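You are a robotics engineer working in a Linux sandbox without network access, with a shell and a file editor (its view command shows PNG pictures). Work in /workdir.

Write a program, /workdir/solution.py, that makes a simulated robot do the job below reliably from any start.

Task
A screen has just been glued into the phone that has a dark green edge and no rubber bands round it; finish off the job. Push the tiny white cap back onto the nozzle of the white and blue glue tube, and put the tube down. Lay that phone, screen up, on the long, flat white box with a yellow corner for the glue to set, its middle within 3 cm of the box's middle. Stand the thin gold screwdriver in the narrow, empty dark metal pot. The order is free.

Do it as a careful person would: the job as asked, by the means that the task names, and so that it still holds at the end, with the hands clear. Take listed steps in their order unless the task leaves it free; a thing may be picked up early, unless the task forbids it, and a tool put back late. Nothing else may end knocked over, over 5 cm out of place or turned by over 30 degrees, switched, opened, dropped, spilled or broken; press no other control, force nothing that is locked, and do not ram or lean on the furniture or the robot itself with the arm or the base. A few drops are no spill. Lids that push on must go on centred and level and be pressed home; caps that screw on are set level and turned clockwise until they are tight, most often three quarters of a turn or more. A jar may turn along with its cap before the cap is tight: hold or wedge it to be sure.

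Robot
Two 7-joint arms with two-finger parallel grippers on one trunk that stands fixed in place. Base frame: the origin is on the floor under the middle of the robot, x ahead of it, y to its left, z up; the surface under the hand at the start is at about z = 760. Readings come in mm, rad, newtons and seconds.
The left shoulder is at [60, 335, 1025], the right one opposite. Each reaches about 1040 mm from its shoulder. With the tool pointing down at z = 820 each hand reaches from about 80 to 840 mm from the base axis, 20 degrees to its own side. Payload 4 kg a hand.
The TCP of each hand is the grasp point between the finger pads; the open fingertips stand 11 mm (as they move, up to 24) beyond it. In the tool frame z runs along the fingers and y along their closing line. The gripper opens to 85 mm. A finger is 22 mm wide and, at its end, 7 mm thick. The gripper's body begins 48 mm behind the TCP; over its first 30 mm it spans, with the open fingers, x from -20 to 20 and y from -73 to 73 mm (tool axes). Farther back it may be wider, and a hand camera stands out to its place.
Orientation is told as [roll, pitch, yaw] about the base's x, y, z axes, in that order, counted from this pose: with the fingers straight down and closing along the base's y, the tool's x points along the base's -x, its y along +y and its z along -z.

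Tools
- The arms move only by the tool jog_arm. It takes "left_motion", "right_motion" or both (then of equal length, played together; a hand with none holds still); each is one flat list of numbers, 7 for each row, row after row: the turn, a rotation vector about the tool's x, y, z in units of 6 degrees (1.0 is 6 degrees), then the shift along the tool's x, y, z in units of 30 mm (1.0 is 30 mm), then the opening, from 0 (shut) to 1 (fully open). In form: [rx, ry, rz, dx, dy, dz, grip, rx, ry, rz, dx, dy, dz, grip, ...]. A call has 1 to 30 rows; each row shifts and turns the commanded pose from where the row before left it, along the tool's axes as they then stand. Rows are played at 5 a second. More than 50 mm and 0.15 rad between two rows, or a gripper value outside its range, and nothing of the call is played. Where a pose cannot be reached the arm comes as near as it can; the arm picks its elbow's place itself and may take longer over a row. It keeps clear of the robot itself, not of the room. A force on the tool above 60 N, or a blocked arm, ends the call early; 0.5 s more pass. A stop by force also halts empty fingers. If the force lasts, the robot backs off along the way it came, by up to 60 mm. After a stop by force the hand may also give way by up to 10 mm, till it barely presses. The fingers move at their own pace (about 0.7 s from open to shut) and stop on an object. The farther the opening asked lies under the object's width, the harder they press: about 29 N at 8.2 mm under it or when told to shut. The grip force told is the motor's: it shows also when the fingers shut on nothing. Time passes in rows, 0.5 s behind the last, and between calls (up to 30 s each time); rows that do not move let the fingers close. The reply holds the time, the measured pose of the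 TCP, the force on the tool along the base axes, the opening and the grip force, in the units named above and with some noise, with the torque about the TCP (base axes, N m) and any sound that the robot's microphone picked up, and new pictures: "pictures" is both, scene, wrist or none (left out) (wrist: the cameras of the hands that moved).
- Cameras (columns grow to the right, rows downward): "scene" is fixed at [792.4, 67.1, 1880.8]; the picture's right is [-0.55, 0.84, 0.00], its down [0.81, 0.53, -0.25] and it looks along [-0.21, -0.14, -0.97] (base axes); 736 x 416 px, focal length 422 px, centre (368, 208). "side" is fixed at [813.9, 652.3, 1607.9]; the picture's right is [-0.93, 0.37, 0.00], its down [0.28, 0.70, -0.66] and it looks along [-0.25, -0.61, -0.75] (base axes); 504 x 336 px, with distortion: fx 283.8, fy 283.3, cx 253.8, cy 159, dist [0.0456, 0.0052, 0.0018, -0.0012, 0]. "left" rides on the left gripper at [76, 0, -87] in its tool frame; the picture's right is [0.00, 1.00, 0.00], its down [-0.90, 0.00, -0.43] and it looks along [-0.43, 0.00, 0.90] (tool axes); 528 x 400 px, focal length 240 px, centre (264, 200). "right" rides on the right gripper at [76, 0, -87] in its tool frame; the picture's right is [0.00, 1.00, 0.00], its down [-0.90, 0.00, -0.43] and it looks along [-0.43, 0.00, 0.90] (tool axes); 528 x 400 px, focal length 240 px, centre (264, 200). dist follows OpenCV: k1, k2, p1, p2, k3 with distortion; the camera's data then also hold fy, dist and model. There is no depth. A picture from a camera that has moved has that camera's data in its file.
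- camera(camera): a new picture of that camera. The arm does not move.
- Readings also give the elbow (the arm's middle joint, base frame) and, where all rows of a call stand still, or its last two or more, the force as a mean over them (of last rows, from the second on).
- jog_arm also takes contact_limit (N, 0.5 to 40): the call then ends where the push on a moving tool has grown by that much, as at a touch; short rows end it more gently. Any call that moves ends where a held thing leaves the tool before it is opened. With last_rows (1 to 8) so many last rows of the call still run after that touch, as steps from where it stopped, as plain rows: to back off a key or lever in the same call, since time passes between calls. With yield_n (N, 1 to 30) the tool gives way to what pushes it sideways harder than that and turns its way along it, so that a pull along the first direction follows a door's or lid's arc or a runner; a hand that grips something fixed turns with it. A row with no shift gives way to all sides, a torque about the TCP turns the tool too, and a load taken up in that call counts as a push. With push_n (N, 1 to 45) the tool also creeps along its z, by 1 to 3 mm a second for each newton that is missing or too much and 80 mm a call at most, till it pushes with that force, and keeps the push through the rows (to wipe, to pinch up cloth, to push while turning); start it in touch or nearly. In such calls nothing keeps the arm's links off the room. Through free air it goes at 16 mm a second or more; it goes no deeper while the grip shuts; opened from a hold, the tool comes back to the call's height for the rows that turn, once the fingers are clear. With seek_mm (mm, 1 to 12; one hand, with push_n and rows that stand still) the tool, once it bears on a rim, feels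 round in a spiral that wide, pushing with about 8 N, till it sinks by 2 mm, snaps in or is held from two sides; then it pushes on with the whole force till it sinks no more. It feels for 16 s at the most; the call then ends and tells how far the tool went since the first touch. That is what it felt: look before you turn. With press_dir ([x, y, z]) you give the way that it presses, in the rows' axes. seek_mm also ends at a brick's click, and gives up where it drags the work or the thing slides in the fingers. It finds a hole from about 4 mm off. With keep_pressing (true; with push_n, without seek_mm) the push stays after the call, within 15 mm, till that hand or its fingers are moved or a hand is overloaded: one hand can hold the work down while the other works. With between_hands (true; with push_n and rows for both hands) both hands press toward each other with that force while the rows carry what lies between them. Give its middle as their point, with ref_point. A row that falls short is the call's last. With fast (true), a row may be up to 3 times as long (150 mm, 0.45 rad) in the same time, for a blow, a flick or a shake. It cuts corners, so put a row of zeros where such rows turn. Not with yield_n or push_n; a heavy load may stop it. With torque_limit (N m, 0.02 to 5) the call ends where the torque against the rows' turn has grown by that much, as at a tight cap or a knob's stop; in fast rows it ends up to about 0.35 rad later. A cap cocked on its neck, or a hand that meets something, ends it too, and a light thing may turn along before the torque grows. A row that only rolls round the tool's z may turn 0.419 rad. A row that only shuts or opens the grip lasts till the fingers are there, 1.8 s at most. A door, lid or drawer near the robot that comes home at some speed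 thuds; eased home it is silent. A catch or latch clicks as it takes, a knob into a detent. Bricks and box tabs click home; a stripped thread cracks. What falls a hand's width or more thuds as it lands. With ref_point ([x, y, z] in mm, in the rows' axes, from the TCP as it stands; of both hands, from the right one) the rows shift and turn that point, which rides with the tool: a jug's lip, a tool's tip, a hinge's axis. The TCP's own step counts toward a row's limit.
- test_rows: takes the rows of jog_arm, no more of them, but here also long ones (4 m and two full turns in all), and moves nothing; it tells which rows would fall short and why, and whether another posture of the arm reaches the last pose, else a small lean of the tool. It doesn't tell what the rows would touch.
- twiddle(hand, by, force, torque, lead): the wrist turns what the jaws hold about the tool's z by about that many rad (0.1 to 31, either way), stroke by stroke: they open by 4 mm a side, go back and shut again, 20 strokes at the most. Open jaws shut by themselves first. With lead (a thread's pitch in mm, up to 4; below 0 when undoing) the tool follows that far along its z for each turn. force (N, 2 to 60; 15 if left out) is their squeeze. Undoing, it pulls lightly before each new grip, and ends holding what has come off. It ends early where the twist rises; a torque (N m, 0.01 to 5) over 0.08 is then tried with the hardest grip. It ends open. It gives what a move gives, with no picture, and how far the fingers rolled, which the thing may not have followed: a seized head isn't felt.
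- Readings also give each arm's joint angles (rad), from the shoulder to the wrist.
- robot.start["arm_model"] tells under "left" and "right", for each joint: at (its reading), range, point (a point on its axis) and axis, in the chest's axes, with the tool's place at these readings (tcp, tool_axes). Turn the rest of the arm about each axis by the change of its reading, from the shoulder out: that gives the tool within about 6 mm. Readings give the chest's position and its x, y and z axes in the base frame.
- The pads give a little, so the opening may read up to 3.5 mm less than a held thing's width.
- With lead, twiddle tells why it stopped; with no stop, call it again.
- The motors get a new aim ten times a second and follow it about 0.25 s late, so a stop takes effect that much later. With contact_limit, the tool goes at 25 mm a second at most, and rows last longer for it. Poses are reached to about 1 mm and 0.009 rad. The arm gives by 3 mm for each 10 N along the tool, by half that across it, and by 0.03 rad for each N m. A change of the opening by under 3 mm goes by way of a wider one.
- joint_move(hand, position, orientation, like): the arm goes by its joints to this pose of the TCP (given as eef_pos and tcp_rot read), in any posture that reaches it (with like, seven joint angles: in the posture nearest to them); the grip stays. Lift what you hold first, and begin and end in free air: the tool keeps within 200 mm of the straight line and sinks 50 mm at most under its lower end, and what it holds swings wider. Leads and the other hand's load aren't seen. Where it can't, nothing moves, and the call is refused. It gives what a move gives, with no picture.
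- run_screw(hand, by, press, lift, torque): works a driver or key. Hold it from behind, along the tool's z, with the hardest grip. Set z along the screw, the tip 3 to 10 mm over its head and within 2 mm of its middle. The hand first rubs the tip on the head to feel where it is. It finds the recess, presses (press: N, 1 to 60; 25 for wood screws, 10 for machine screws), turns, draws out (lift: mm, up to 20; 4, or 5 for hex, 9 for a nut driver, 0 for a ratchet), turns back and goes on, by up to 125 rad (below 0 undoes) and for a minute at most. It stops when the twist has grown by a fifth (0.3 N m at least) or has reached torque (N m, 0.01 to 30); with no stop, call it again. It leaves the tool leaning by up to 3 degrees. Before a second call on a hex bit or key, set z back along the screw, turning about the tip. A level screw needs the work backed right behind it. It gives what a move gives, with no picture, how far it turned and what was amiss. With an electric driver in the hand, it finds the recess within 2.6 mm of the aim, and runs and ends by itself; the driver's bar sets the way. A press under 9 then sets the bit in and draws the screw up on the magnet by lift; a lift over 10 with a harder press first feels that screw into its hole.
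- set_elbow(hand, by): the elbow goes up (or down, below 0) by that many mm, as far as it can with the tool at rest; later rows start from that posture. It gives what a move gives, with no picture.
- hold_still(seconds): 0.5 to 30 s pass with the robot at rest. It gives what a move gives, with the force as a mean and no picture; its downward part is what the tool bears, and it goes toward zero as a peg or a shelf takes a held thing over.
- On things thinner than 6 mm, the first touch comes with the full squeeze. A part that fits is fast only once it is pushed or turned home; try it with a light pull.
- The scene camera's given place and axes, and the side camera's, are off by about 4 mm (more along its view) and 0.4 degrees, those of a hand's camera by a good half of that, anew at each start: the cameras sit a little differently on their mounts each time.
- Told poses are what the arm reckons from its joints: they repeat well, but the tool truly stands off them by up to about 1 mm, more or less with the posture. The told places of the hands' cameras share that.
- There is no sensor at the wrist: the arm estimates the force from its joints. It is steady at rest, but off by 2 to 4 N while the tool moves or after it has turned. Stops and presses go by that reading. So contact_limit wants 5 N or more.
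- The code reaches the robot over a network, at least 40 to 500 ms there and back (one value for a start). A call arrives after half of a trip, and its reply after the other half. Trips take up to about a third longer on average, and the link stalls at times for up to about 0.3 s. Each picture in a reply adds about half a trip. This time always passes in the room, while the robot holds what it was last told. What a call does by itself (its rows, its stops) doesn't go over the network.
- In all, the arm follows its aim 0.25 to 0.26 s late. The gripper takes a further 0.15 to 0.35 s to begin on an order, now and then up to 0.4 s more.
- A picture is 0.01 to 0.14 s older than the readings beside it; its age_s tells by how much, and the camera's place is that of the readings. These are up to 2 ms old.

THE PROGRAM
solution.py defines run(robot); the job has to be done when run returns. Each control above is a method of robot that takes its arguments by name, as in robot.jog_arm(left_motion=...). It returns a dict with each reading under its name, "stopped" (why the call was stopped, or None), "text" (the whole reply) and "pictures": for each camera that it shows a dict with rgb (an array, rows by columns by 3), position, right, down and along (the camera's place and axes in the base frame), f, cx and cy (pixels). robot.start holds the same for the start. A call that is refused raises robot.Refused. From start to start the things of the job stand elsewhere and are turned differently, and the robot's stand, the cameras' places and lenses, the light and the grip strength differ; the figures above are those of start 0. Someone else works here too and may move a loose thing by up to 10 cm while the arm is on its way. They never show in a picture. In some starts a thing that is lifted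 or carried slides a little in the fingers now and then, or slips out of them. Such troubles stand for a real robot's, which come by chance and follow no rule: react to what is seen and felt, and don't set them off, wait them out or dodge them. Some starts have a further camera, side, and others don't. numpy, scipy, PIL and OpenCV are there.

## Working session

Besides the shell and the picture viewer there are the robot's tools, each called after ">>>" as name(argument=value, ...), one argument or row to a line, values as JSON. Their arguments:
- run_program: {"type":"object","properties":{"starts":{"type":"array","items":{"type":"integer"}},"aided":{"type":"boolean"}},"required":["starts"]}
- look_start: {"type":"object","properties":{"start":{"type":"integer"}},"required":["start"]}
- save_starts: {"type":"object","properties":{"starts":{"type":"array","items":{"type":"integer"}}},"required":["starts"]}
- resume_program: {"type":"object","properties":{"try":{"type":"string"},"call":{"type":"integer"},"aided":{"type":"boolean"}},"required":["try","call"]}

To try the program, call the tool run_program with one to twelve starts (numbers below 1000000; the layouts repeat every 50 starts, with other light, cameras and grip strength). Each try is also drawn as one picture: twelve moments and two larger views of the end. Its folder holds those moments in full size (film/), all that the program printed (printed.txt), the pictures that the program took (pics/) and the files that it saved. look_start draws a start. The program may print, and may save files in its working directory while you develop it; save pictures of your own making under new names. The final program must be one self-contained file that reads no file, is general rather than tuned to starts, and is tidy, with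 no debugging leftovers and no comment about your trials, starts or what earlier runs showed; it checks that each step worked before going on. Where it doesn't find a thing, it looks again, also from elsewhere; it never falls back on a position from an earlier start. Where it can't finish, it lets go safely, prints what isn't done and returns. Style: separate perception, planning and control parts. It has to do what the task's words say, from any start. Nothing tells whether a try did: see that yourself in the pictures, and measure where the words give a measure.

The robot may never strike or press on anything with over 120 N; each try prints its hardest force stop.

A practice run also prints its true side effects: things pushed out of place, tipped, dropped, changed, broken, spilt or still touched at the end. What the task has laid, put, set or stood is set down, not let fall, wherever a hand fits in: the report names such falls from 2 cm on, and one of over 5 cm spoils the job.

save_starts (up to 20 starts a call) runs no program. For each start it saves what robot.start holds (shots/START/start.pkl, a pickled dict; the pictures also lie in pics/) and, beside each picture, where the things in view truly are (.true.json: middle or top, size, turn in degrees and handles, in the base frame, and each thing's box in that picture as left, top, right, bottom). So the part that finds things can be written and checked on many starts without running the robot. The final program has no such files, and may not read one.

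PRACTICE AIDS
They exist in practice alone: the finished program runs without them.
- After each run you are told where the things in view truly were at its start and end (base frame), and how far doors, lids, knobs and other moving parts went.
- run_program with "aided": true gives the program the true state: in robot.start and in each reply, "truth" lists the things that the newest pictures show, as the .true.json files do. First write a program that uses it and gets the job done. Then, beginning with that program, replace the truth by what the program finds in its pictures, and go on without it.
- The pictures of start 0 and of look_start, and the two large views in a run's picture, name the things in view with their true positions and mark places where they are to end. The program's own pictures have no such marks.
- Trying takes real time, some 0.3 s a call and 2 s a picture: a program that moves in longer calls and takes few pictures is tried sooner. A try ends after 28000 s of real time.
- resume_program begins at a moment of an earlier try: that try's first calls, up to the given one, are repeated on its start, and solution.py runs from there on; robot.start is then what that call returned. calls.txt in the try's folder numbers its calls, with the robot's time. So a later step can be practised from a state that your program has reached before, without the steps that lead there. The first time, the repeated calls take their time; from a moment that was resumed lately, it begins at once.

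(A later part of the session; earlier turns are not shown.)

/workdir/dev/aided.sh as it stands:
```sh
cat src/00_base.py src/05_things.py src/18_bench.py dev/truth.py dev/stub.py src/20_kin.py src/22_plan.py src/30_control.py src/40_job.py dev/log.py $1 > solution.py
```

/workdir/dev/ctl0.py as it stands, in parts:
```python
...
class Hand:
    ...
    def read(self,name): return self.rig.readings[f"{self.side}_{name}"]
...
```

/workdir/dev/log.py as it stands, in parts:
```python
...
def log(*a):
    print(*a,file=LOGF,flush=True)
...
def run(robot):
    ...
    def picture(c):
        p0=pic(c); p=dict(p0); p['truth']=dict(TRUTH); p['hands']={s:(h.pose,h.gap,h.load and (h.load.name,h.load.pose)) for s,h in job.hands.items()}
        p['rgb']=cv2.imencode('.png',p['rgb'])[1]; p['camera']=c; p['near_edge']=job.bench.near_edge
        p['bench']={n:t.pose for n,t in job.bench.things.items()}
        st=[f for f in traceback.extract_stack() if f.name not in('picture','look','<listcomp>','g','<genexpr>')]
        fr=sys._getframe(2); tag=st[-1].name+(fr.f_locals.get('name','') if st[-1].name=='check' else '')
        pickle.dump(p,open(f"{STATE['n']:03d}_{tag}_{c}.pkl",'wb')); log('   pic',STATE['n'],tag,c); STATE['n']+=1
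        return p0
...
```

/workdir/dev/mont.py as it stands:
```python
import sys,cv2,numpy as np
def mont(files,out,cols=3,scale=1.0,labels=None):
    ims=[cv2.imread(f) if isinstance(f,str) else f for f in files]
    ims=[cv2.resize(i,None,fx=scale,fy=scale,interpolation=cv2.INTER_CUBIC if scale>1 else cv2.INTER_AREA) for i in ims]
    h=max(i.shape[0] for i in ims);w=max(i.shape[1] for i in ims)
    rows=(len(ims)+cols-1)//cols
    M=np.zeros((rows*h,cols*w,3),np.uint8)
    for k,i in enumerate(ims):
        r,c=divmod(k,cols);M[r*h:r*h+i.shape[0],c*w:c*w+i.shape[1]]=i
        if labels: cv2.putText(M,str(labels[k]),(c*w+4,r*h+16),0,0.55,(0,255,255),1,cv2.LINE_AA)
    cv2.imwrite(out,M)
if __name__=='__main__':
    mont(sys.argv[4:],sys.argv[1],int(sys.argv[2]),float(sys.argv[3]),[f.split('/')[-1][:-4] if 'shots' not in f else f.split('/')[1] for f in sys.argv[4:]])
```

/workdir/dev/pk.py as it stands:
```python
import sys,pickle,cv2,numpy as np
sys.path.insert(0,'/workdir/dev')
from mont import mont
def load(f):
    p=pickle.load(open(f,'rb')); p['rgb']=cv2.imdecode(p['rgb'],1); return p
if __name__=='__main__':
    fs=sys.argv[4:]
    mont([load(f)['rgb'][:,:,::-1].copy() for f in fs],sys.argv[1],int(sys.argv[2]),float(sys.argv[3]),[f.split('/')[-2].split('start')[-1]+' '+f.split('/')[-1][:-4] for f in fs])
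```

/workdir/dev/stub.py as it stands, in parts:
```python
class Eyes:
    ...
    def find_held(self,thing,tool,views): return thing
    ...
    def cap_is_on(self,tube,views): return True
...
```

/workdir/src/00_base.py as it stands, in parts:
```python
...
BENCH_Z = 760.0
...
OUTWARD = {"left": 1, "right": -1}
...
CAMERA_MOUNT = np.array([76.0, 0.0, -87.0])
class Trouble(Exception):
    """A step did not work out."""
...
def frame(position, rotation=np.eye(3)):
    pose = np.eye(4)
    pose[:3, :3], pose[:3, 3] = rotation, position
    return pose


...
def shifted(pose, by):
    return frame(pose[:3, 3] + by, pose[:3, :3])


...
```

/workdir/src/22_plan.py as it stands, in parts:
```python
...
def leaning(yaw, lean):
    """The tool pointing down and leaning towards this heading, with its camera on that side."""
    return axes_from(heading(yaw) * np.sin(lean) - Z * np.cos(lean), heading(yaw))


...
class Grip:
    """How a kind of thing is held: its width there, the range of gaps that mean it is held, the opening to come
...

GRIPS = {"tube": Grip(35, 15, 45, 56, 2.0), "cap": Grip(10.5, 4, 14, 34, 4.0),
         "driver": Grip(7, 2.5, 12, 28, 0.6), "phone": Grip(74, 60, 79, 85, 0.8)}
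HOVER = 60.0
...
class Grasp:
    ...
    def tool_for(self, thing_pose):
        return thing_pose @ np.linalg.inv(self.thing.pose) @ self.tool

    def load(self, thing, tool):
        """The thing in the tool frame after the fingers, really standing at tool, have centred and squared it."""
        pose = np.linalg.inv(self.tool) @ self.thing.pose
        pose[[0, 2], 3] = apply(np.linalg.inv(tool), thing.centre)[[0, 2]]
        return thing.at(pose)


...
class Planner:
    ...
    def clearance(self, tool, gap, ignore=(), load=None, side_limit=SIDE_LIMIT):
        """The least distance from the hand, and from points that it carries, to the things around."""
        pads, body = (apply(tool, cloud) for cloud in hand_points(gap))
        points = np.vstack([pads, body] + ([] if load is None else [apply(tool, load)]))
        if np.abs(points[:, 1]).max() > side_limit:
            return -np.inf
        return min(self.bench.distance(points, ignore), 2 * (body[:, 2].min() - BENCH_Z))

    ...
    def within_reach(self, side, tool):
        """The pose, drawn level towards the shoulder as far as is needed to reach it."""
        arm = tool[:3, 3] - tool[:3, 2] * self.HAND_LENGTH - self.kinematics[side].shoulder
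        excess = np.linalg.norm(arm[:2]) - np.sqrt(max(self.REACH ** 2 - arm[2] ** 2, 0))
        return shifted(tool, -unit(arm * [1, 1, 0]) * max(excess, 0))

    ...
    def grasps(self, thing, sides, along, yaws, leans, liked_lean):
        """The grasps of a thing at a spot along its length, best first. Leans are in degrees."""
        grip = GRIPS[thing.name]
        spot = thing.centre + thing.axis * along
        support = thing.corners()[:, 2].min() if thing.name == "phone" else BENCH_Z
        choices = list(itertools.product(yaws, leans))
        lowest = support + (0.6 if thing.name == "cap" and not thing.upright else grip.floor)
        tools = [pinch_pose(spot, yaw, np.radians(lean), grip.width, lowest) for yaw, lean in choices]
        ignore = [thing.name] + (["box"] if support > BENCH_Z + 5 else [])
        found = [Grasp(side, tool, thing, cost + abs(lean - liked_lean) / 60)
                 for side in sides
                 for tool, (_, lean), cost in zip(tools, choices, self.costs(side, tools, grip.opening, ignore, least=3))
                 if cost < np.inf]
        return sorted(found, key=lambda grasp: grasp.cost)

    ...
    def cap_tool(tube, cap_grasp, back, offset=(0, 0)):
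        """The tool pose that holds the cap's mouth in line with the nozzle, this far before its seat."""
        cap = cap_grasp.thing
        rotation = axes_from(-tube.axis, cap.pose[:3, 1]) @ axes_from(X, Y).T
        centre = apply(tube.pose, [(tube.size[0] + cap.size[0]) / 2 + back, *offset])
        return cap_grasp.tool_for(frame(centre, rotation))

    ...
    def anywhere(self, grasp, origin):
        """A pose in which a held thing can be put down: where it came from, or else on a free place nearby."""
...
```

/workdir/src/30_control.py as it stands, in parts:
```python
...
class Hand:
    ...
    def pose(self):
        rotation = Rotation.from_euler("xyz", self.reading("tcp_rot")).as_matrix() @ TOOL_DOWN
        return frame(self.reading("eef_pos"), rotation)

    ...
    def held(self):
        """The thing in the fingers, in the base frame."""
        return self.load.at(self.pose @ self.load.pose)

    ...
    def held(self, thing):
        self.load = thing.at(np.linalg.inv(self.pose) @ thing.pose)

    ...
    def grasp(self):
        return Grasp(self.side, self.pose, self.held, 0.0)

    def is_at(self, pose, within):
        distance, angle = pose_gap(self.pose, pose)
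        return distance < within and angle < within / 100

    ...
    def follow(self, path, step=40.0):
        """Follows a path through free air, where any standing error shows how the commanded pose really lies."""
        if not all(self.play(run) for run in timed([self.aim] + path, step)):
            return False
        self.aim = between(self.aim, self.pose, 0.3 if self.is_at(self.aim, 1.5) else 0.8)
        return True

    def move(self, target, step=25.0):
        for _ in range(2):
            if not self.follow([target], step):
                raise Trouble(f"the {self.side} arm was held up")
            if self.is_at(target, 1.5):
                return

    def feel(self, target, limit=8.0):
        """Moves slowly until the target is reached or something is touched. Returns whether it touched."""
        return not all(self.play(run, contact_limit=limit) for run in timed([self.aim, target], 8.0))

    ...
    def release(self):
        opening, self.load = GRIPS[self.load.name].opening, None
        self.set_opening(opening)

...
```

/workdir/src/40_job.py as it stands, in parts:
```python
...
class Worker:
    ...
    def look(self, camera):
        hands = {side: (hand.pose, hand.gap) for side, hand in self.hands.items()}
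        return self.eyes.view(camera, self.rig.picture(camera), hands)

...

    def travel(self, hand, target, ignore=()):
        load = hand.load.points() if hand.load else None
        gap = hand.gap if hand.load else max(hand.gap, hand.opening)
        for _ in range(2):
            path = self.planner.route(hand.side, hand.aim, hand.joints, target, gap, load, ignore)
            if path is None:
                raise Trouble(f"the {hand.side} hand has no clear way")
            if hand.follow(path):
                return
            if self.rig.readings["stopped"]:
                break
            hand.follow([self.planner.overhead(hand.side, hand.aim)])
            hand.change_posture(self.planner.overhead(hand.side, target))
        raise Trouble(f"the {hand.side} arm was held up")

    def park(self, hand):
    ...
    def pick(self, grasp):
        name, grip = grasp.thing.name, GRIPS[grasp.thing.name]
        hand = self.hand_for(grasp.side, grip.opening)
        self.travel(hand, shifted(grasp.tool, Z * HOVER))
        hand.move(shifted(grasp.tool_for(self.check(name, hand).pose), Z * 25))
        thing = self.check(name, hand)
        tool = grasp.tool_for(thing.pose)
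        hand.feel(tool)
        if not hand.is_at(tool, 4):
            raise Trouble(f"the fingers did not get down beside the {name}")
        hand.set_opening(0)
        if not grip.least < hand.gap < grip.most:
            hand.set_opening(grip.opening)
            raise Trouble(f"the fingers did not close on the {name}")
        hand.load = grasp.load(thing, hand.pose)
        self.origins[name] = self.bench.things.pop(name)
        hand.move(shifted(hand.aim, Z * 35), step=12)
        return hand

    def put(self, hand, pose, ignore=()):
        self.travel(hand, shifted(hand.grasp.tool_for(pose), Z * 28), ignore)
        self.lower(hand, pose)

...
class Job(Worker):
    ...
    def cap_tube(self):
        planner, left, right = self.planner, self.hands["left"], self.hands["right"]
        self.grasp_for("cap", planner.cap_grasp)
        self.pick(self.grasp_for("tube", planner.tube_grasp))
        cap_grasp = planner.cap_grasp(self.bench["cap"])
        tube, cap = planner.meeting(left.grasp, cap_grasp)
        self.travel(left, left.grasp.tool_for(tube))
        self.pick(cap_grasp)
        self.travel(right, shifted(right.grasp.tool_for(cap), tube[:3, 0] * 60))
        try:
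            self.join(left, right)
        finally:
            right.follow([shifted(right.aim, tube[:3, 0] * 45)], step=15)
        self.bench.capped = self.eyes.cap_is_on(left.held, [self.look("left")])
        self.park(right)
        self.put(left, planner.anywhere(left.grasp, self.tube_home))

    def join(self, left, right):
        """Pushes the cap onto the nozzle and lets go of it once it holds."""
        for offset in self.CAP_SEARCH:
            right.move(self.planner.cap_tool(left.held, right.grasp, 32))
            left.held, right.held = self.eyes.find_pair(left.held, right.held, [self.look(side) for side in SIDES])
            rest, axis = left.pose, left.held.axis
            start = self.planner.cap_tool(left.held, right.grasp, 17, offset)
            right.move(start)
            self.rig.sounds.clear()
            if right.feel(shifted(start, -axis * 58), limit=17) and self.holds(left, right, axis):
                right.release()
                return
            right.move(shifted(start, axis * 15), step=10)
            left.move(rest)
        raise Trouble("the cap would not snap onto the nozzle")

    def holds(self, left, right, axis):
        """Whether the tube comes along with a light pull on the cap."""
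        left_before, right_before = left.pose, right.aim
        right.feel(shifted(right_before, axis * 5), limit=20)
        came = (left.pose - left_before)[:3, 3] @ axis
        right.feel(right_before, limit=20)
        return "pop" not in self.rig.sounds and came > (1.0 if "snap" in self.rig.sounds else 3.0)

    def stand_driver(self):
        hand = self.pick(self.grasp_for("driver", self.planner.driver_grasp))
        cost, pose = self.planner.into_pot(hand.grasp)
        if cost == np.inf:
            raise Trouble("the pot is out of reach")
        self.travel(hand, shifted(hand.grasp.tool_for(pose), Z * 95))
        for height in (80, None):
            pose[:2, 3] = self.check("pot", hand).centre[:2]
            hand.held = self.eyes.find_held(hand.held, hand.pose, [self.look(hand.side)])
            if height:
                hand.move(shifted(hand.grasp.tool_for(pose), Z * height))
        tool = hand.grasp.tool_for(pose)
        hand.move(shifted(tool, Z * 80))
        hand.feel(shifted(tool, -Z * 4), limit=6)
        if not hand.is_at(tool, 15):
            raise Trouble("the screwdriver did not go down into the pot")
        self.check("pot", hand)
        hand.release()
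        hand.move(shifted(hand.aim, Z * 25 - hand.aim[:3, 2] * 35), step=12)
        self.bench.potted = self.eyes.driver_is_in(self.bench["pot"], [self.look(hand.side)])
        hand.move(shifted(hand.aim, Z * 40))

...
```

```bash
cd /workdir && python3 - <<'E'
import re
def sub(f,a,b):
    s=open(f).read(); assert a in s,(f,a); open(f,'w').write(s.replace(a,b))
sub('src/22_plan.py','''GRIPS = {"tube": Grip(35, 15, 45, 56, 2.0), "cap": Grip(10.5, 4, 14, 34, 4.0),
         "driver": Grip(7, 2.5, 12, 28, 0.6), "phone": Grip(74, 60, 79, 85, 0.8)}''','''# Thin things are taken with the fingertips aimed this far up, so that they surely rest on the bench.
TOUCH_DOWN = -2.3
GRIPS = {"tube": Grip(35, 15, 45, 56, 2.0), "cap": Grip(10.5, 4, 14, 30, 3.0),
         "driver": Grip(7, 2.5, 12, 26, TOUCH_DOWN), "phone": Grip(74, 60, 79, 85, -0.3)}''')
sub('src/22_plan.py','(0.6 if thing.name == "cap"','(TOUCH_DOWN if thing.name == "cap"')
sub('src/22_plan.py','2 * (body[:, 2].min() - BENCH_Z))','2 * (body[:, 2].min() - BENCH_Z - TOUCH_DOWN))')
sub('src/40_job.py','''        if not hand.is_at(tool, 4):
            raise Trouble(f"the fingers did not get down beside''','''        if not hand.is_at(tool, 5):
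            raise Trouble(f"the fingers did not get down beside''')
s=open('src/40_job.py').read()
a=s.index('        self.pick(cap_grasp)\n'); b=s.index('    def holds(')
s=s[:a]+'''        self.pick(cap_grasp)
        self.join(left, right, cap)
        self.bench.capped = self.eyes.cap_is_on(left.held, [self.look("left")])
        self.park(right)
        self.put(left, planner.anywhere(left.grasp, self.tube_home))

    def join(self, left, right, seat):
        """Pushes the cap onto the nozzle and lets go of it once it holds."""
        over_bench, rest = right.aim, left.aim
        for offset in self.CAP_SEARCH:
            if not right.is_at(over_bench, 5):
                self.travel(right, over_bench)
            self.regard_load(right)
            self.travel(right, shifted(right.grasp.tool_for(seat), -seat[:3, 0] * 60))
            self.regard_load(left)
            axis, start = left.held.axis, self.planner.cap_tool(left.held, right.grasp, 17, offset)
            try:
                right.move(shifted(start, axis * 15))
                right.move(start)
                self.rig.sounds.clear()
                if right.feel(shifted(start, -axis * 58), limit=17) and self.holds(left, right, axis):
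                    right.release()
                    return
            finally:
                right.follow([shifted(start, axis * 40)], step=12)
            left.move(rest)
        raise Trouble("the cap would not snap onto the nozzle")

'''+s[b:]
s=s.replace('''    def travel(self, hand''','''    def regard_load(self, hand):
        """Finds out how the held thing now sits in the fingers."""
        hand.held = self.eyes.find_held(hand.held, hand.pose, [self.look(hand.side)])

    def travel(self, hand''')
s=s.replace('''            hand.held = self.eyes.find_held(hand.held, hand.pose, [self.look(hand.side)])
            if height''','''            self.regard_load(hand)
            if height''').replace('''        hand.held = self.eyes.find_held(hand.held, hand.pose, [self.look(hand.side)])
        pose[:2''','''        self.regard_load(hand)
        pose[:2''')
open('src/40_job.py','w').write(s)
sub('dev/log.py',"if st[-1].name=='check' else '')","if st[-1].name=='check' else fr.f_locals['hand'].load.name if st[-1].name=='regard_load' else '')")
E
cat > dev/h1.py <<'E'

def hook(job):
    job.TRIES=2; sv=job.survey; done=[]
    def survey():
        sv()
        if not done:
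            done.append(1)
            for side,hand in job.hands.items():
                R=leaning(0,np.radians(25.5)); c=np.array([job.bench.near_edge+200,OUTWARD[side]*230,BENCH_Z+320])
                job.travel(hand,job.planner.within_reach(side,frame(c-R@CAMERA_MOUNT,R))); (lambda:job.look(side))(); job.park(hand)
    job.survey=survey
E
sh dev/aided.sh dev/h1.py; python3 dev/mock.py 1,2,3 2>&1 | tail
```

```text
== 1 The job is done.
    76 calls 3 s
== 2 The job is done.
    93 calls 8 s
== 3 The job is done.
    78 calls 4 s
```

>>> run_program(
  starts=[2,6,10,12,13,16,17,18,19,20,22,24],
  aided=true,
)

```text
start 2: the program ran to its end; ended at 284 s after 138 calls; force stops 0; side effects: none; picture: runs/016_start2/film.png
truly, at the start (base frame, mm): glue tube middle [749.0, -111.0, 768.0], turned -90.0 degrees; green phone middle [840.0, 163.0, 764.0], turned -90.0 degrees; screen box middle [807.0, 435.0, 769.0], turned -162.0 degrees; pentalobe screwdriver middle [700.0, 19.0, 764.0], turned -93.0 degrees; steel pot middle [810.0, -349.0, 795.0], turned 70.0 degrees
truly, at the end (base frame, mm): glue tube middle [751.0, -110.0, 768.0], turned -95.0 degrees; green phone middle [807.0, 435.0, 782.0], turned 18.0 degrees; screen box middle [807.0, 435.0, 769.0], turned -162.0 degrees; pentalobe screwdriver middle [810.0, -349.0, 814.0], turned 96.0 degrees; steel pot middle [810.0, -349.0, 795.0], turned 70.0 degrees; watch display middle [720.0, -330.0, 764.0], turned -90.0 degrees; board brush middle [750.0, -550.0, 766.0], turned 0.0 degrees
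truly, parts that move: solder sucker plunger slides from 0 (shut) to 24 (open) mm: -0 at the start, -0 to -0 on the way, -0 at the end; booster volt dial turns from 0 (shut) to 270 (open) degrees: 0 at the start, 0 to 0 on the way, 0 at the end
The job is done.

start 6: the program ran to its end; ended at 311 s after 158 calls; force stops 0; side effects: none; picture: runs/016_start6/film.png
truly, at the start (base frame, mm): glue tube middle [649.0, -161.0, 768.0], turned -90.0 degrees; green phone middle [765.0, 26.0, 764.0], turned -90.0 degrees; screen box middle [668.0, 247.0, 769.0], turned 42.0 degrees; pentalobe screwdriver middle [642.0, -56.0, 764.0], turned 165.0 degrees; steel pot middle [778.0, -483.0, 795.0], turned 4.0 degrees; glue cap middle [630.0, -250.0, 769.0], turned -90.0 degrees; watch display middle [620.0, -380.0, 764.0], turned -90.0 degrees
truly, at the end (base frame, mm): glue tube middle [651.0, -160.0, 768.0], turned -95.0 degrees; green phone middle [667.0, 248.0, 782.0], turned -138.0 degrees; screen box middle [668.0, 247.0, 769.0], turned 42.0 degrees; pentalobe screwdriver middle [779.0, -478.0, 813.0], turned 89.0 degrees; steel pot middle [778.0, -483.0, 795.0], turned 4.0 degrees; watch display middle [620.0, -380.0, 764.0], turned -90.0 degrees; board brush middle [650.0, -600.0, 766.0], turned 0.0 degrees; glue cap middle [591.0, -154.0, 774.0], turned -112.0 degrees; battery booster middle [660.0, 765.0, 807.0], turned -90.0 degrees
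truly, parts that move: booster volt dial turns from 0 (shut) to 270 (open) degrees: 0 at the start, 0 to 0 on the way, 0 at the end; solder sucker plunger slides from 0 (shut) to 24 (open) mm: -0 at the start, -0 to -0 on the way, -0 at the end; parts box lid turns from 0 (shut) to 110 (open) degrees: -0 at the start, -0 to -0 on the way, -0 at the end
Trying again: the phone is not where it was.
The job is done.

start 10: the program ran to its end; ended at 326 s after 172 calls; force stops 0; side effects: none; picture: runs/016_start10/film.png
truly, at the start (base frame, mm): glue tube middle [649.0, -161.0, 768.0], turned -90.0 degrees; green phone middle [777.0, 117.0, 764.0], turned -90.0 degrees; screen box middle [708.0, 303.0, 769.0], turned 4.0 degrees; pentalobe screwdriver middle [558.0, 81.0, 764.0], turned -173.0 degrees; steel pot middle [539.0, -342.0, 795.0], turned 60.0 degrees; glue cap middle [630.0, -250.0, 769.0], turned -90.0 degrees; watch display middle [620.0, -380.0, 764.0], turned -90.0 degrees
truly, at the end (base frame, mm): glue tube middle [649.0, -161.0, 768.0], turned -90.0 degrees; green phone middle [709.0, 303.0, 782.0], turned 4.0 degrees; screen box middle [708.0, 303.0, 769.0], turned 4.0 degrees; pentalobe screwdriver middle [538.0, -341.0, 814.0], turned 170.0 degrees; steel pot middle [539.0, -342.0, 795.0], turned 60.0 degrees; watch display middle [620.0, -380.0, 764.0], turned -90.0 degrees; board brush middle [650.0, -600.0, 766.0], turned 0.0 degrees; glue cap middle [590.0, -162.0, 774.0], turned -93.0 degrees; booster volt dial middle [565.0, 739.0, 778.0], turned to 0.0 degrees (shut 0.0, open 270.0); battery booster middle [660.0, 765.0, 807.0], turned -90.0 degrees; connector board middle [703.0, -710.0,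 766.0], turned -6.0 degrees
truly, parts that move: booster volt dial turns from 0 (shut) to 270 (open) degrees: 0 at the start, 0 to 0 on the way, 0 at the end; solder sucker plunger slides from 0 (shut) to 24 (open) mm: -0 at the start, -0 to -0 on the way, -0 at the end
Trying again: the cap is not in the fingers.
The job is done.

start 12: the program ran to its end; ended at 309 s after 150 calls; force stops 0; side effects: none; picture: runs/016_start12/film.png
truly, at the start (base frame, mm): glue tube middle [649.0, -161.0, 768.0], turned -90.0 degrees; green phone middle [692.0, -37.0, 764.0], turned -90.0 degrees; screen box middle [709.0, 283.0, 769.0], turned 117.0 degrees; pentalobe screwdriver middle [601.0, 124.0, 764.0], turned 17.0 degrees; steel pot middle [722.0, -516.0, 795.0], turned 63.0 degrees; glue cap middle [630.0, -250.0, 769.0], turned -90.0 degrees; watch display middle [620.0, -380.0, 764.0], turned -90.0 degrees
truly, at the end (base frame, mm): glue tube middle [632.0, -159.0, 768.0], turned -95.0 degrees; green phone middle [709.0, 284.0, 782.0], turned -63.0 degrees; screen box middle [709.0, 283.0, 769.0], turned 117.0 degrees; pentalobe screwdriver middle [722.0, -517.0, 814.0], turned -80.0 degrees; steel pot middle [722.0, -516.0, 795.0], turned 63.0 degrees; watch display middle [620.0, -380.0, 764.0], turned -90.0 degrees; board brush middle [650.0, -600.0, 766.0], turned 0.0 degrees; glue cap middle [573.0, -153.0, 774.0], turned -118.0 degrees; booster volt dial middle [565.0, 739.0, 778.0], turned to 0.0 degrees (shut 0.0, open 270.0); battery booster middle [660.0, 765.0, 807.0], turned -90.0 degrees
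truly, parts that move: booster volt dial turns from 0 (shut) to 270 (open) degrees: 0 at the start, 0 to 0 on the way, 0 at the end; solder sucker plunger slides from 0 (shut) to 24 (open) mm: -0 at the start, -0 to -0 on the way, -0 at the end
Trying again: the phone is not in the fingers.
The job is done.

start 13: the program ran to its end; ended at 295 s after 143 calls; force stops 0; side effects: none; picture: runs/016_start13/film.png
truly, at the start (base frame, mm): glue tube middle [699.0, -111.0, 768.0], turned -90.0 degrees; green phone middle [617.0, 63.0, 764.0], turned -90.0 degrees; screen box middle [831.0, 408.0, 769.0], turned -147.0 degrees; pentalobe screwdriver middle [725.0, 37.0, 764.0], turned -60.0 degrees; steel pot middle [609.0, -282.0, 795.0], turned 65.0 degrees; glue cap middle [680.0, -200.0, 769.0], turned -90.0 degrees; watch display middle [670.0, -330.0, 764.0], turned -90.0 degrees
truly, at the end (base frame, mm): glue tube middle [700.0, -111.0, 768.0], turned -91.0 degrees; green phone middle [831.0, 407.0, 782.0], turned 33.0 degrees; screen box middle [831.0, 408.0, 769.0], turned -147.0 degrees; pentalobe screwdriver middle [609.0, -283.0, 814.0], turned 163.0 degrees; steel pot middle [609.0, -282.0, 795.0], turned 65.0 degrees; watch display middle [670.0, -330.0, 764.0], turned -90.0 degrees; board brush middle [700.0, -550.0, 766.0], turned 0.0 degrees; glue cap middle [640.0, -111.0, 774.0], turned -172.0 degrees
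truly, parts that move: booster volt dial turns from 0 (shut) to 270 (open) degrees: 0 at the start, 0 to 0 on the way, 0 at the end; solder sucker plunger slides from 0 (shut) to 24 (open) mm: -0 at the start, -0 to -0 on the way, -0 at the end; pull-out tray slides from 0 (shut) to 800 (open) mm: 0 at the start, 0 to 0 on the way, 0 at the end
Trying again: the phone is not where it was.
The job is done.

start 16: the program ran to its end; ended at 269 s after 137 calls; force stops 0; side effects: none; picture: runs/016_start16/film.png
truly, at the start (base frame, mm): glue tube middle [750.0, -61.0, 768.0], turned -90.0 degrees; green phone middle [684.0, 201.0, 764.0], turned -90.0 degrees; screen box middle [805.0, 342.0, 769.0], turned -94.0 degrees; pentalobe screwdriver middle [757.0, -148.0, 764.0], turned -87.0 degrees; steel pot middle [867.0, -290.0, 795.0], turned 19.0 degrees; watch display middle [720.0, -280.0, 764.0], turned -90.0 degrees; glue cap middle [730.0, -150.0, 769.0], turned -90.0 degrees
truly, at the end (base frame, mm): glue tube middle [750.0, -42.0, 768.0], turned -91.0 degrees; green phone middle [701.0, 239.0, 764.0], turned -96.0 degrees; screen box middle [805.0, 342.0, 769.0], turned -94.0 degrees; pentalobe screwdriver middle [863.0, -287.0, 813.0], turned 135.0 degrees; steel pot middle [867.0, -290.0, 795.0], turned 19.0 degrees; watch display middle [720.0, -280.0, 764.0], turned -90.0 degrees; board brush middle [750.0, -500.0, 766.0], turned 0.0 degrees
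truly, parts that move: solder sucker plunger slides from 0 (shut) to 24 (open) mm: -0 at the start, -0 to -0 on the way, -0 at the end
Trying again: the phone is not in the fingers.
Trying again: the fingers did not close on the phone.
Not done: the phone is not on the box.

start 17: the program ran to its end; ended at 234 s after 112 calls; force stops 0; side effects: none; picture: runs/016_start17/film.png
truly, at the start (base frame, mm): glue tube middle [699.0, -111.0, 768.0], turned -90.0 degrees; green phone middle [769.0, 74.0, 764.0], turned -90.0 degrees; screen box middle [656.0, 321.0, 769.0], turned 43.0 degrees; pentalobe screwdriver middle [645.0, 40.0, 764.0], turned -174.0 degrees; steel pot middle [730.0, -223.0, 795.0], turned 67.0 degrees; glue cap middle [680.0, -200.0, 769.0], turned -90.0 degrees
truly, at the end (base frame, mm): glue tube middle [699.0, -111.0, 768.0], turned -91.0 degrees; green phone middle [656.0, 321.0, 782.0], turned 43.0 degrees; screen box middle [656.0, 321.0, 769.0], turned 43.0 degrees; pentalobe screwdriver middle [731.0, -223.0, 814.0], turned 43.0 degrees; steel pot middle [730.0, -223.0, 795.0], turned 67.0 degrees; watch display middle [670.0, -330.0, 764.0], turned -90.0 degrees; board brush middle [700.0, -550.0, 766.0], turned 0.0 degrees; glue cap middle [640.0, -111.0, 774.0], turned -100.0 degrees
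truly, parts that move: solder sucker plunger slides from 0 (shut) to 24 (open) mm: -0 at the start, -0 to -0 on the way, -0 at the end
The job is done.

start 18: the program ran to its end; ended at 231 s after 112 calls; force stops 0; side effects: none; picture: runs/016_start18/film.png
truly, at the start (base frame, mm): glue tube middle [699.0, -111.0, 768.0], turned -90.0 degrees; green phone middle [723.0, 234.0, 764.0], turned -90.0 degrees; screen box middle [692.0, 419.0, 769.0], turned -167.0 degrees; pentalobe screwdriver middle [620.0, 136.0, 764.0], turned 67.0 degrees; steel pot middle [837.0, -86.0, 795.0], turned -85.0 degrees
truly, at the end (base frame, mm): glue tube middle [700.0, -108.0, 768.0], turned -93.0 degrees; green phone middle [691.0, 419.0, 782.0], turned 13.0 degrees; screen box middle [692.0, 419.0, 769.0], turned -167.0 degrees; pentalobe screwdriver middle [837.0, -88.0, 814.0], turned -59.0 degrees; steel pot middle [837.0, -86.0, 795.0], turned -85.0 degrees; watch display middle [670.0, -330.0, 764.0], turned -90.0 degrees; board brush middle [700.0, -550.0, 766.0], turned 0.0 degrees; glue cap middle [641.0, -104.0, 774.0], turned -115.0 degrees
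truly, parts that move: solder sucker plunger slides from 0 (shut) to 24 (open) mm: -0 at the start, -0 to -0 on the way, -0 at the end
The job is done.

start 19: the program ran to its end; ended at 280 s after 148 calls; force stops 0; side effects: none; picture: runs/016_start19/film.png
truly, at the start (base frame, mm): glue tube middle [699.0, -111.0, 768.0], turned -90.0 degrees; green phone middle [726.0, 16.0, 764.0], turned -90.0 degrees; screen box middle [682.0, 257.0, 769.0], turned -87.0 degrees; pentalobe screwdriver middle [816.0, -148.0, 764.0], turned 6.0 degrees; steel pot middle [593.0, -106.0, 795.0], turned -59.0 degrees
truly, at the end (base frame, mm): glue tube middle [701.0, -112.0, 768.0], turned -91.0 degrees; green phone middle [682.0, 257.0, 782.0], turned -87.0 degrees; screen box middle [682.0, 257.0, 769.0], turned -87.0 degrees; pentalobe screwdriver middle [594.0, -106.0, 814.0], turned 175.0 degrees; steel pot middle [593.0, -106.0, 795.0], turned -59.0 degrees; watch display middle [670.0, -330.0, 764.0], turned -90.0 degrees; board brush middle [700.0, -550.0, 766.0], turned 0.0 degrees; glue cap middle [641.0, -112.0, 774.0], turned 173.0 degrees
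truly, parts that move: solder sucker plunger slides from 0 (shut) to 24 (open) mm: -0 at the start, -0 to -0 on the way, -0 at the end; booster volt dial turns from 0 (shut) to 270 (open) degrees: 0 at the start, 0 to 0 on the way, 0 at the end
Trying again: the phone is not where it was.
The job is done.

start 20: the program ran to its end; ended at 240 s after 125 calls; force stops 0; side effects: none; picture: runs/016_start20/film.png
truly, at the start (base frame, mm): glue tube middle [649.0, -111.0, 768.0], turned -90.0 degrees; green phone middle [708.0, 53.0, 764.0], turned -90.0 degrees; screen box middle [625.0, 367.0, 769.0], turned -140.0 degrees; pentalobe screwdriver middle [532.0, -68.0, 764.0], turned -103.0 degrees; steel pot middle [759.0, -237.0, 795.0], turned -28.0 degrees; glue cap middle [630.0, -200.0, 769.0], turned -90.0 degrees; watch display middle [620.0, -330.0, 764.0], turned -90.0 degrees
truly, at the end (base frame, mm): glue tube middle [654.0, -110.0, 768.0], turned -94.0 degrees; green phone middle [625.0, 367.0, 782.0], turned -140.0 degrees; screen box middle [625.0, 367.0, 769.0], turned -140.0 degrees; pentalobe screwdriver middle [759.0, -238.0, 814.0], turned -167.0 degrees; steel pot middle [759.0, -237.0, 795.0], turned -28.0 degrees; watch display middle [620.0, -330.0, 764.0], turned -90.0 degrees; board brush middle [650.0, -550.0, 766.0], turned 0.0 degrees; connector board middle [703.0, -660.0, 766.0], turned -6.0 degrees; glue cap middle [595.0, -105.0, 774.0], turned -112.0 degrees; camera parts box middle [700.0, -675.0, 772.0], turned -10.0 degrees; camera module middle [697.0, -691.0, 767.0], turned -14.0 degrees
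truly, parts that move: solder sucker plunger slides from 0 (shut) to 24 (open) mm: -0 at the start, -0 to -0 on the way, -0 at the end; parts box lid turns from 0 (shut) to 110 (open) degrees: -0 at the start, -0 to -0 on the way, -0 at the end
The job is done.

start 22: the program ran to its end; ended at 220 s after 115 calls; force stops 0; side effects: none; picture: runs/016_start22/film.png
truly, at the start (base frame, mm): glue tube middle [700.0, -61.0, 768.0], turned -90.0 degrees; green phone middle [763.0, 121.0, 764.0], turned -90.0 degrees; screen box middle [743.0, 319.0, 769.0], turned -42.0 degrees; pentalobe screwdriver middle [667.0, 74.0, 764.0], turned -70.0 degrees; steel pot middle [825.0, -26.0, 795.0], turned -35.0 degrees; glue cap middle [680.0, -150.0, 769.0], turned -90.0 degrees; watch display middle [670.0, -280.0, 764.0], turned -90.0 degrees
truly, at the end (base frame, mm): glue tube middle [700.0, -63.0, 768.0], turned -92.0 degrees; green phone middle [743.0, 319.0, 782.0], turned -42.0 degrees; screen box middle [743.0, 319.0, 769.0], turned -42.0 degrees; pentalobe screwdriver middle [827.0, -26.0, 814.0], turned -147.0 degrees; steel pot middle [825.0, -26.0, 795.0], turned -35.0 degrees; board brush middle [700.0, -500.0, 766.0], turned 0.0 degrees; watch display middle [670.0, -280.0, 764.0], turned -90.0 degrees; camera parts box middle [750.0, -625.0, 772.0], turned -10.0 degrees; camera module middle [747.0, -641.0, 767.0], turned -14.0 degrees
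truly, parts that move: solder sucker plunger slides from 0 (shut) to 24 (open) mm: -0 at the start, -0 to -0 on the way, -0 at the end
The job is done.

start 24: the program ran to its end; ended at 305 s after 134 calls; force stops 0; side effects: none; picture: runs/016_start24/film.png
truly, at the start (base frame, mm): glue tube middle [699.0, -111.0, 768.0], turned -90.0 degrees; green phone middle [818.0, 12.0, 764.0], turned -90.0 degrees; screen box middle [645.0, 237.0, 769.0], turned -82.0 degrees; pentalobe screwdriver middle [669.0, -13.0, 764.0], turned -57.0 degrees; steel pot middle [811.0, -487.0, 795.0], turned -91.0 degrees
truly, at the end (base frame, mm): glue tube middle [700.0, -112.0, 768.0], turned -91.0 degrees; green phone middle [645.0, 238.0, 782.0], turned -83.0 degrees; screen box middle [645.0, 237.0, 769.0], turned -82.0 degrees; pentalobe screwdriver middle [812.0, -487.0, 814.0], turned 140.0 degrees; steel pot middle [811.0, -487.0, 795.0], turned -91.0 degrees; watch display middle [670.0, -330.0, 764.0], turned -90.0 degrees; board brush middle [700.0, -550.0, 766.0], turned 0.0 degrees; glue cap middle [640.0, -111.0, 774.0], turned -173.0 degrees
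truly, parts that move: solder sucker plunger slides from 0 (shut) to 24 (open) mm: -0 at the start, -0 to -0 on the way, -0 at the end; booster volt dial turns from 0 (shut) to 270 (open) degrees: 0 at the start, 0 to 0 on the way, 0 at the end
The job is done.
```

```bash
cd /workdir; grep -A9 "PICK phone" runs/016_start16/log.txt | grep -v "pic " | sed "s/ q \[[^]]*\]//" | cut -c1-170; ls runs/016_start16/*.pkl | xargs -n1 basename | tr '\n' ' '; python3 dev/pk.py /tmp/a1.png 3 1 runs/016_start18/004_* runs/016_start18/008_* runs/016_start6/006_* runs/016_start10/006_* runs/016_start20/004_* $(ls runs/016_start16/*checkphone* | tail -1)
```

```text
PICK phone left lean 25
  168 r jog_ [ 440.3 -430.  1000.3] gap 26.5 F [0.6, 0.9, 0.5] 
  170 r jog_ [ 440.4 -430.  1000.2] gap 84.9 F [0.4, 0.9, 1.0] 
  175 l jog_ [684.  200.6 838.7] gap 85.1 F [-0.9, -1.0, -1.6] 
  176 l jog_ [684.3 199.6 803.6] gap 85.1 F [-2.0, -1.4, -0.7] 
  179 l jog_ [684.1 200.8 777.9] gap 85.1 F [-0.5, 2.5, 0.3] 
  181 l jog_ [684.4 201.6 778.6] gap 74.1 F [0.1, 2.7, 0.1] 
  183 l jog_ [684.1 201.2 813.7] gap 74.1 F [0.6, 2.2, -0.3]  [phone [ 0. -0.  0.] y-90.0 t0]
--
PICK phone left lean 25
  221 l jog_ [713.2 236.1 847. ] gap 85.1 F [-0.5, 0.6, 0.8] 
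  223 l jog_ [713.  236.1 812.8] gap 85.1 F [1.0, 1.4, -0.7] 
  226 l jog_ [713.5 235.9 788.2] gap 85.1 F [0.3, -1.3, 1.9] 
  228 l jog_ [716.6 233.9 798.8] gap 48.3 F [3.5, -0.8, 13.1] 
  229 hold_still
  232 l jog_ [716.8 233.7 802.2] gap 85.1 F [-0.2, -0.6, 0.5] 
  233 hold_still
000_survey_scene.pkl 001_survey_left.pkl 002_survey_left.pkl 003_survey_left.pkl 004_survey_right.pkl 005_survey_right.pkl 006_survey_right.pkl 007_<lambda>_left.pkl 008_<lambda>_right.pkl 009_checktube_left.pkl 010_checktube_left.pkl 011_checkcap_right.pkl 012_checkcap_right.pkl 013_regard_loadcap_right.pkl 014_regard_loadtube_left.pkl 015_cap_tube_left.pkl 016_checkdriver_right.pkl 017_checkdriver_right.pkl 018_checkpot_right.pkl 019_regard_loaddriver_right.pkl 020_checkpot_right.pkl 021_regard_loaddriver_right.pkl 022_checkpot_right.pkl 023_stand_driver_right.pkl 024_checkphone_left.pkl 025_checkphone_left.pkl 026_survey_scene.pkl 027_survey_left.pkl 028_survey_left.pkl 029_survey_left.pkl 030_survey_right.pkl 031_survey_right.pkl 032_survey_right.pkl 033_checkphone_left.pkl 034_checkphone_left.pkl 035_survey_scene.pkl 036_survey_left.pkl 037_survey_left.pkl 038_survey_left.pkl 039_survey_right.pkl 040_survey_right.pkl 041_survey_right.pkl 
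```

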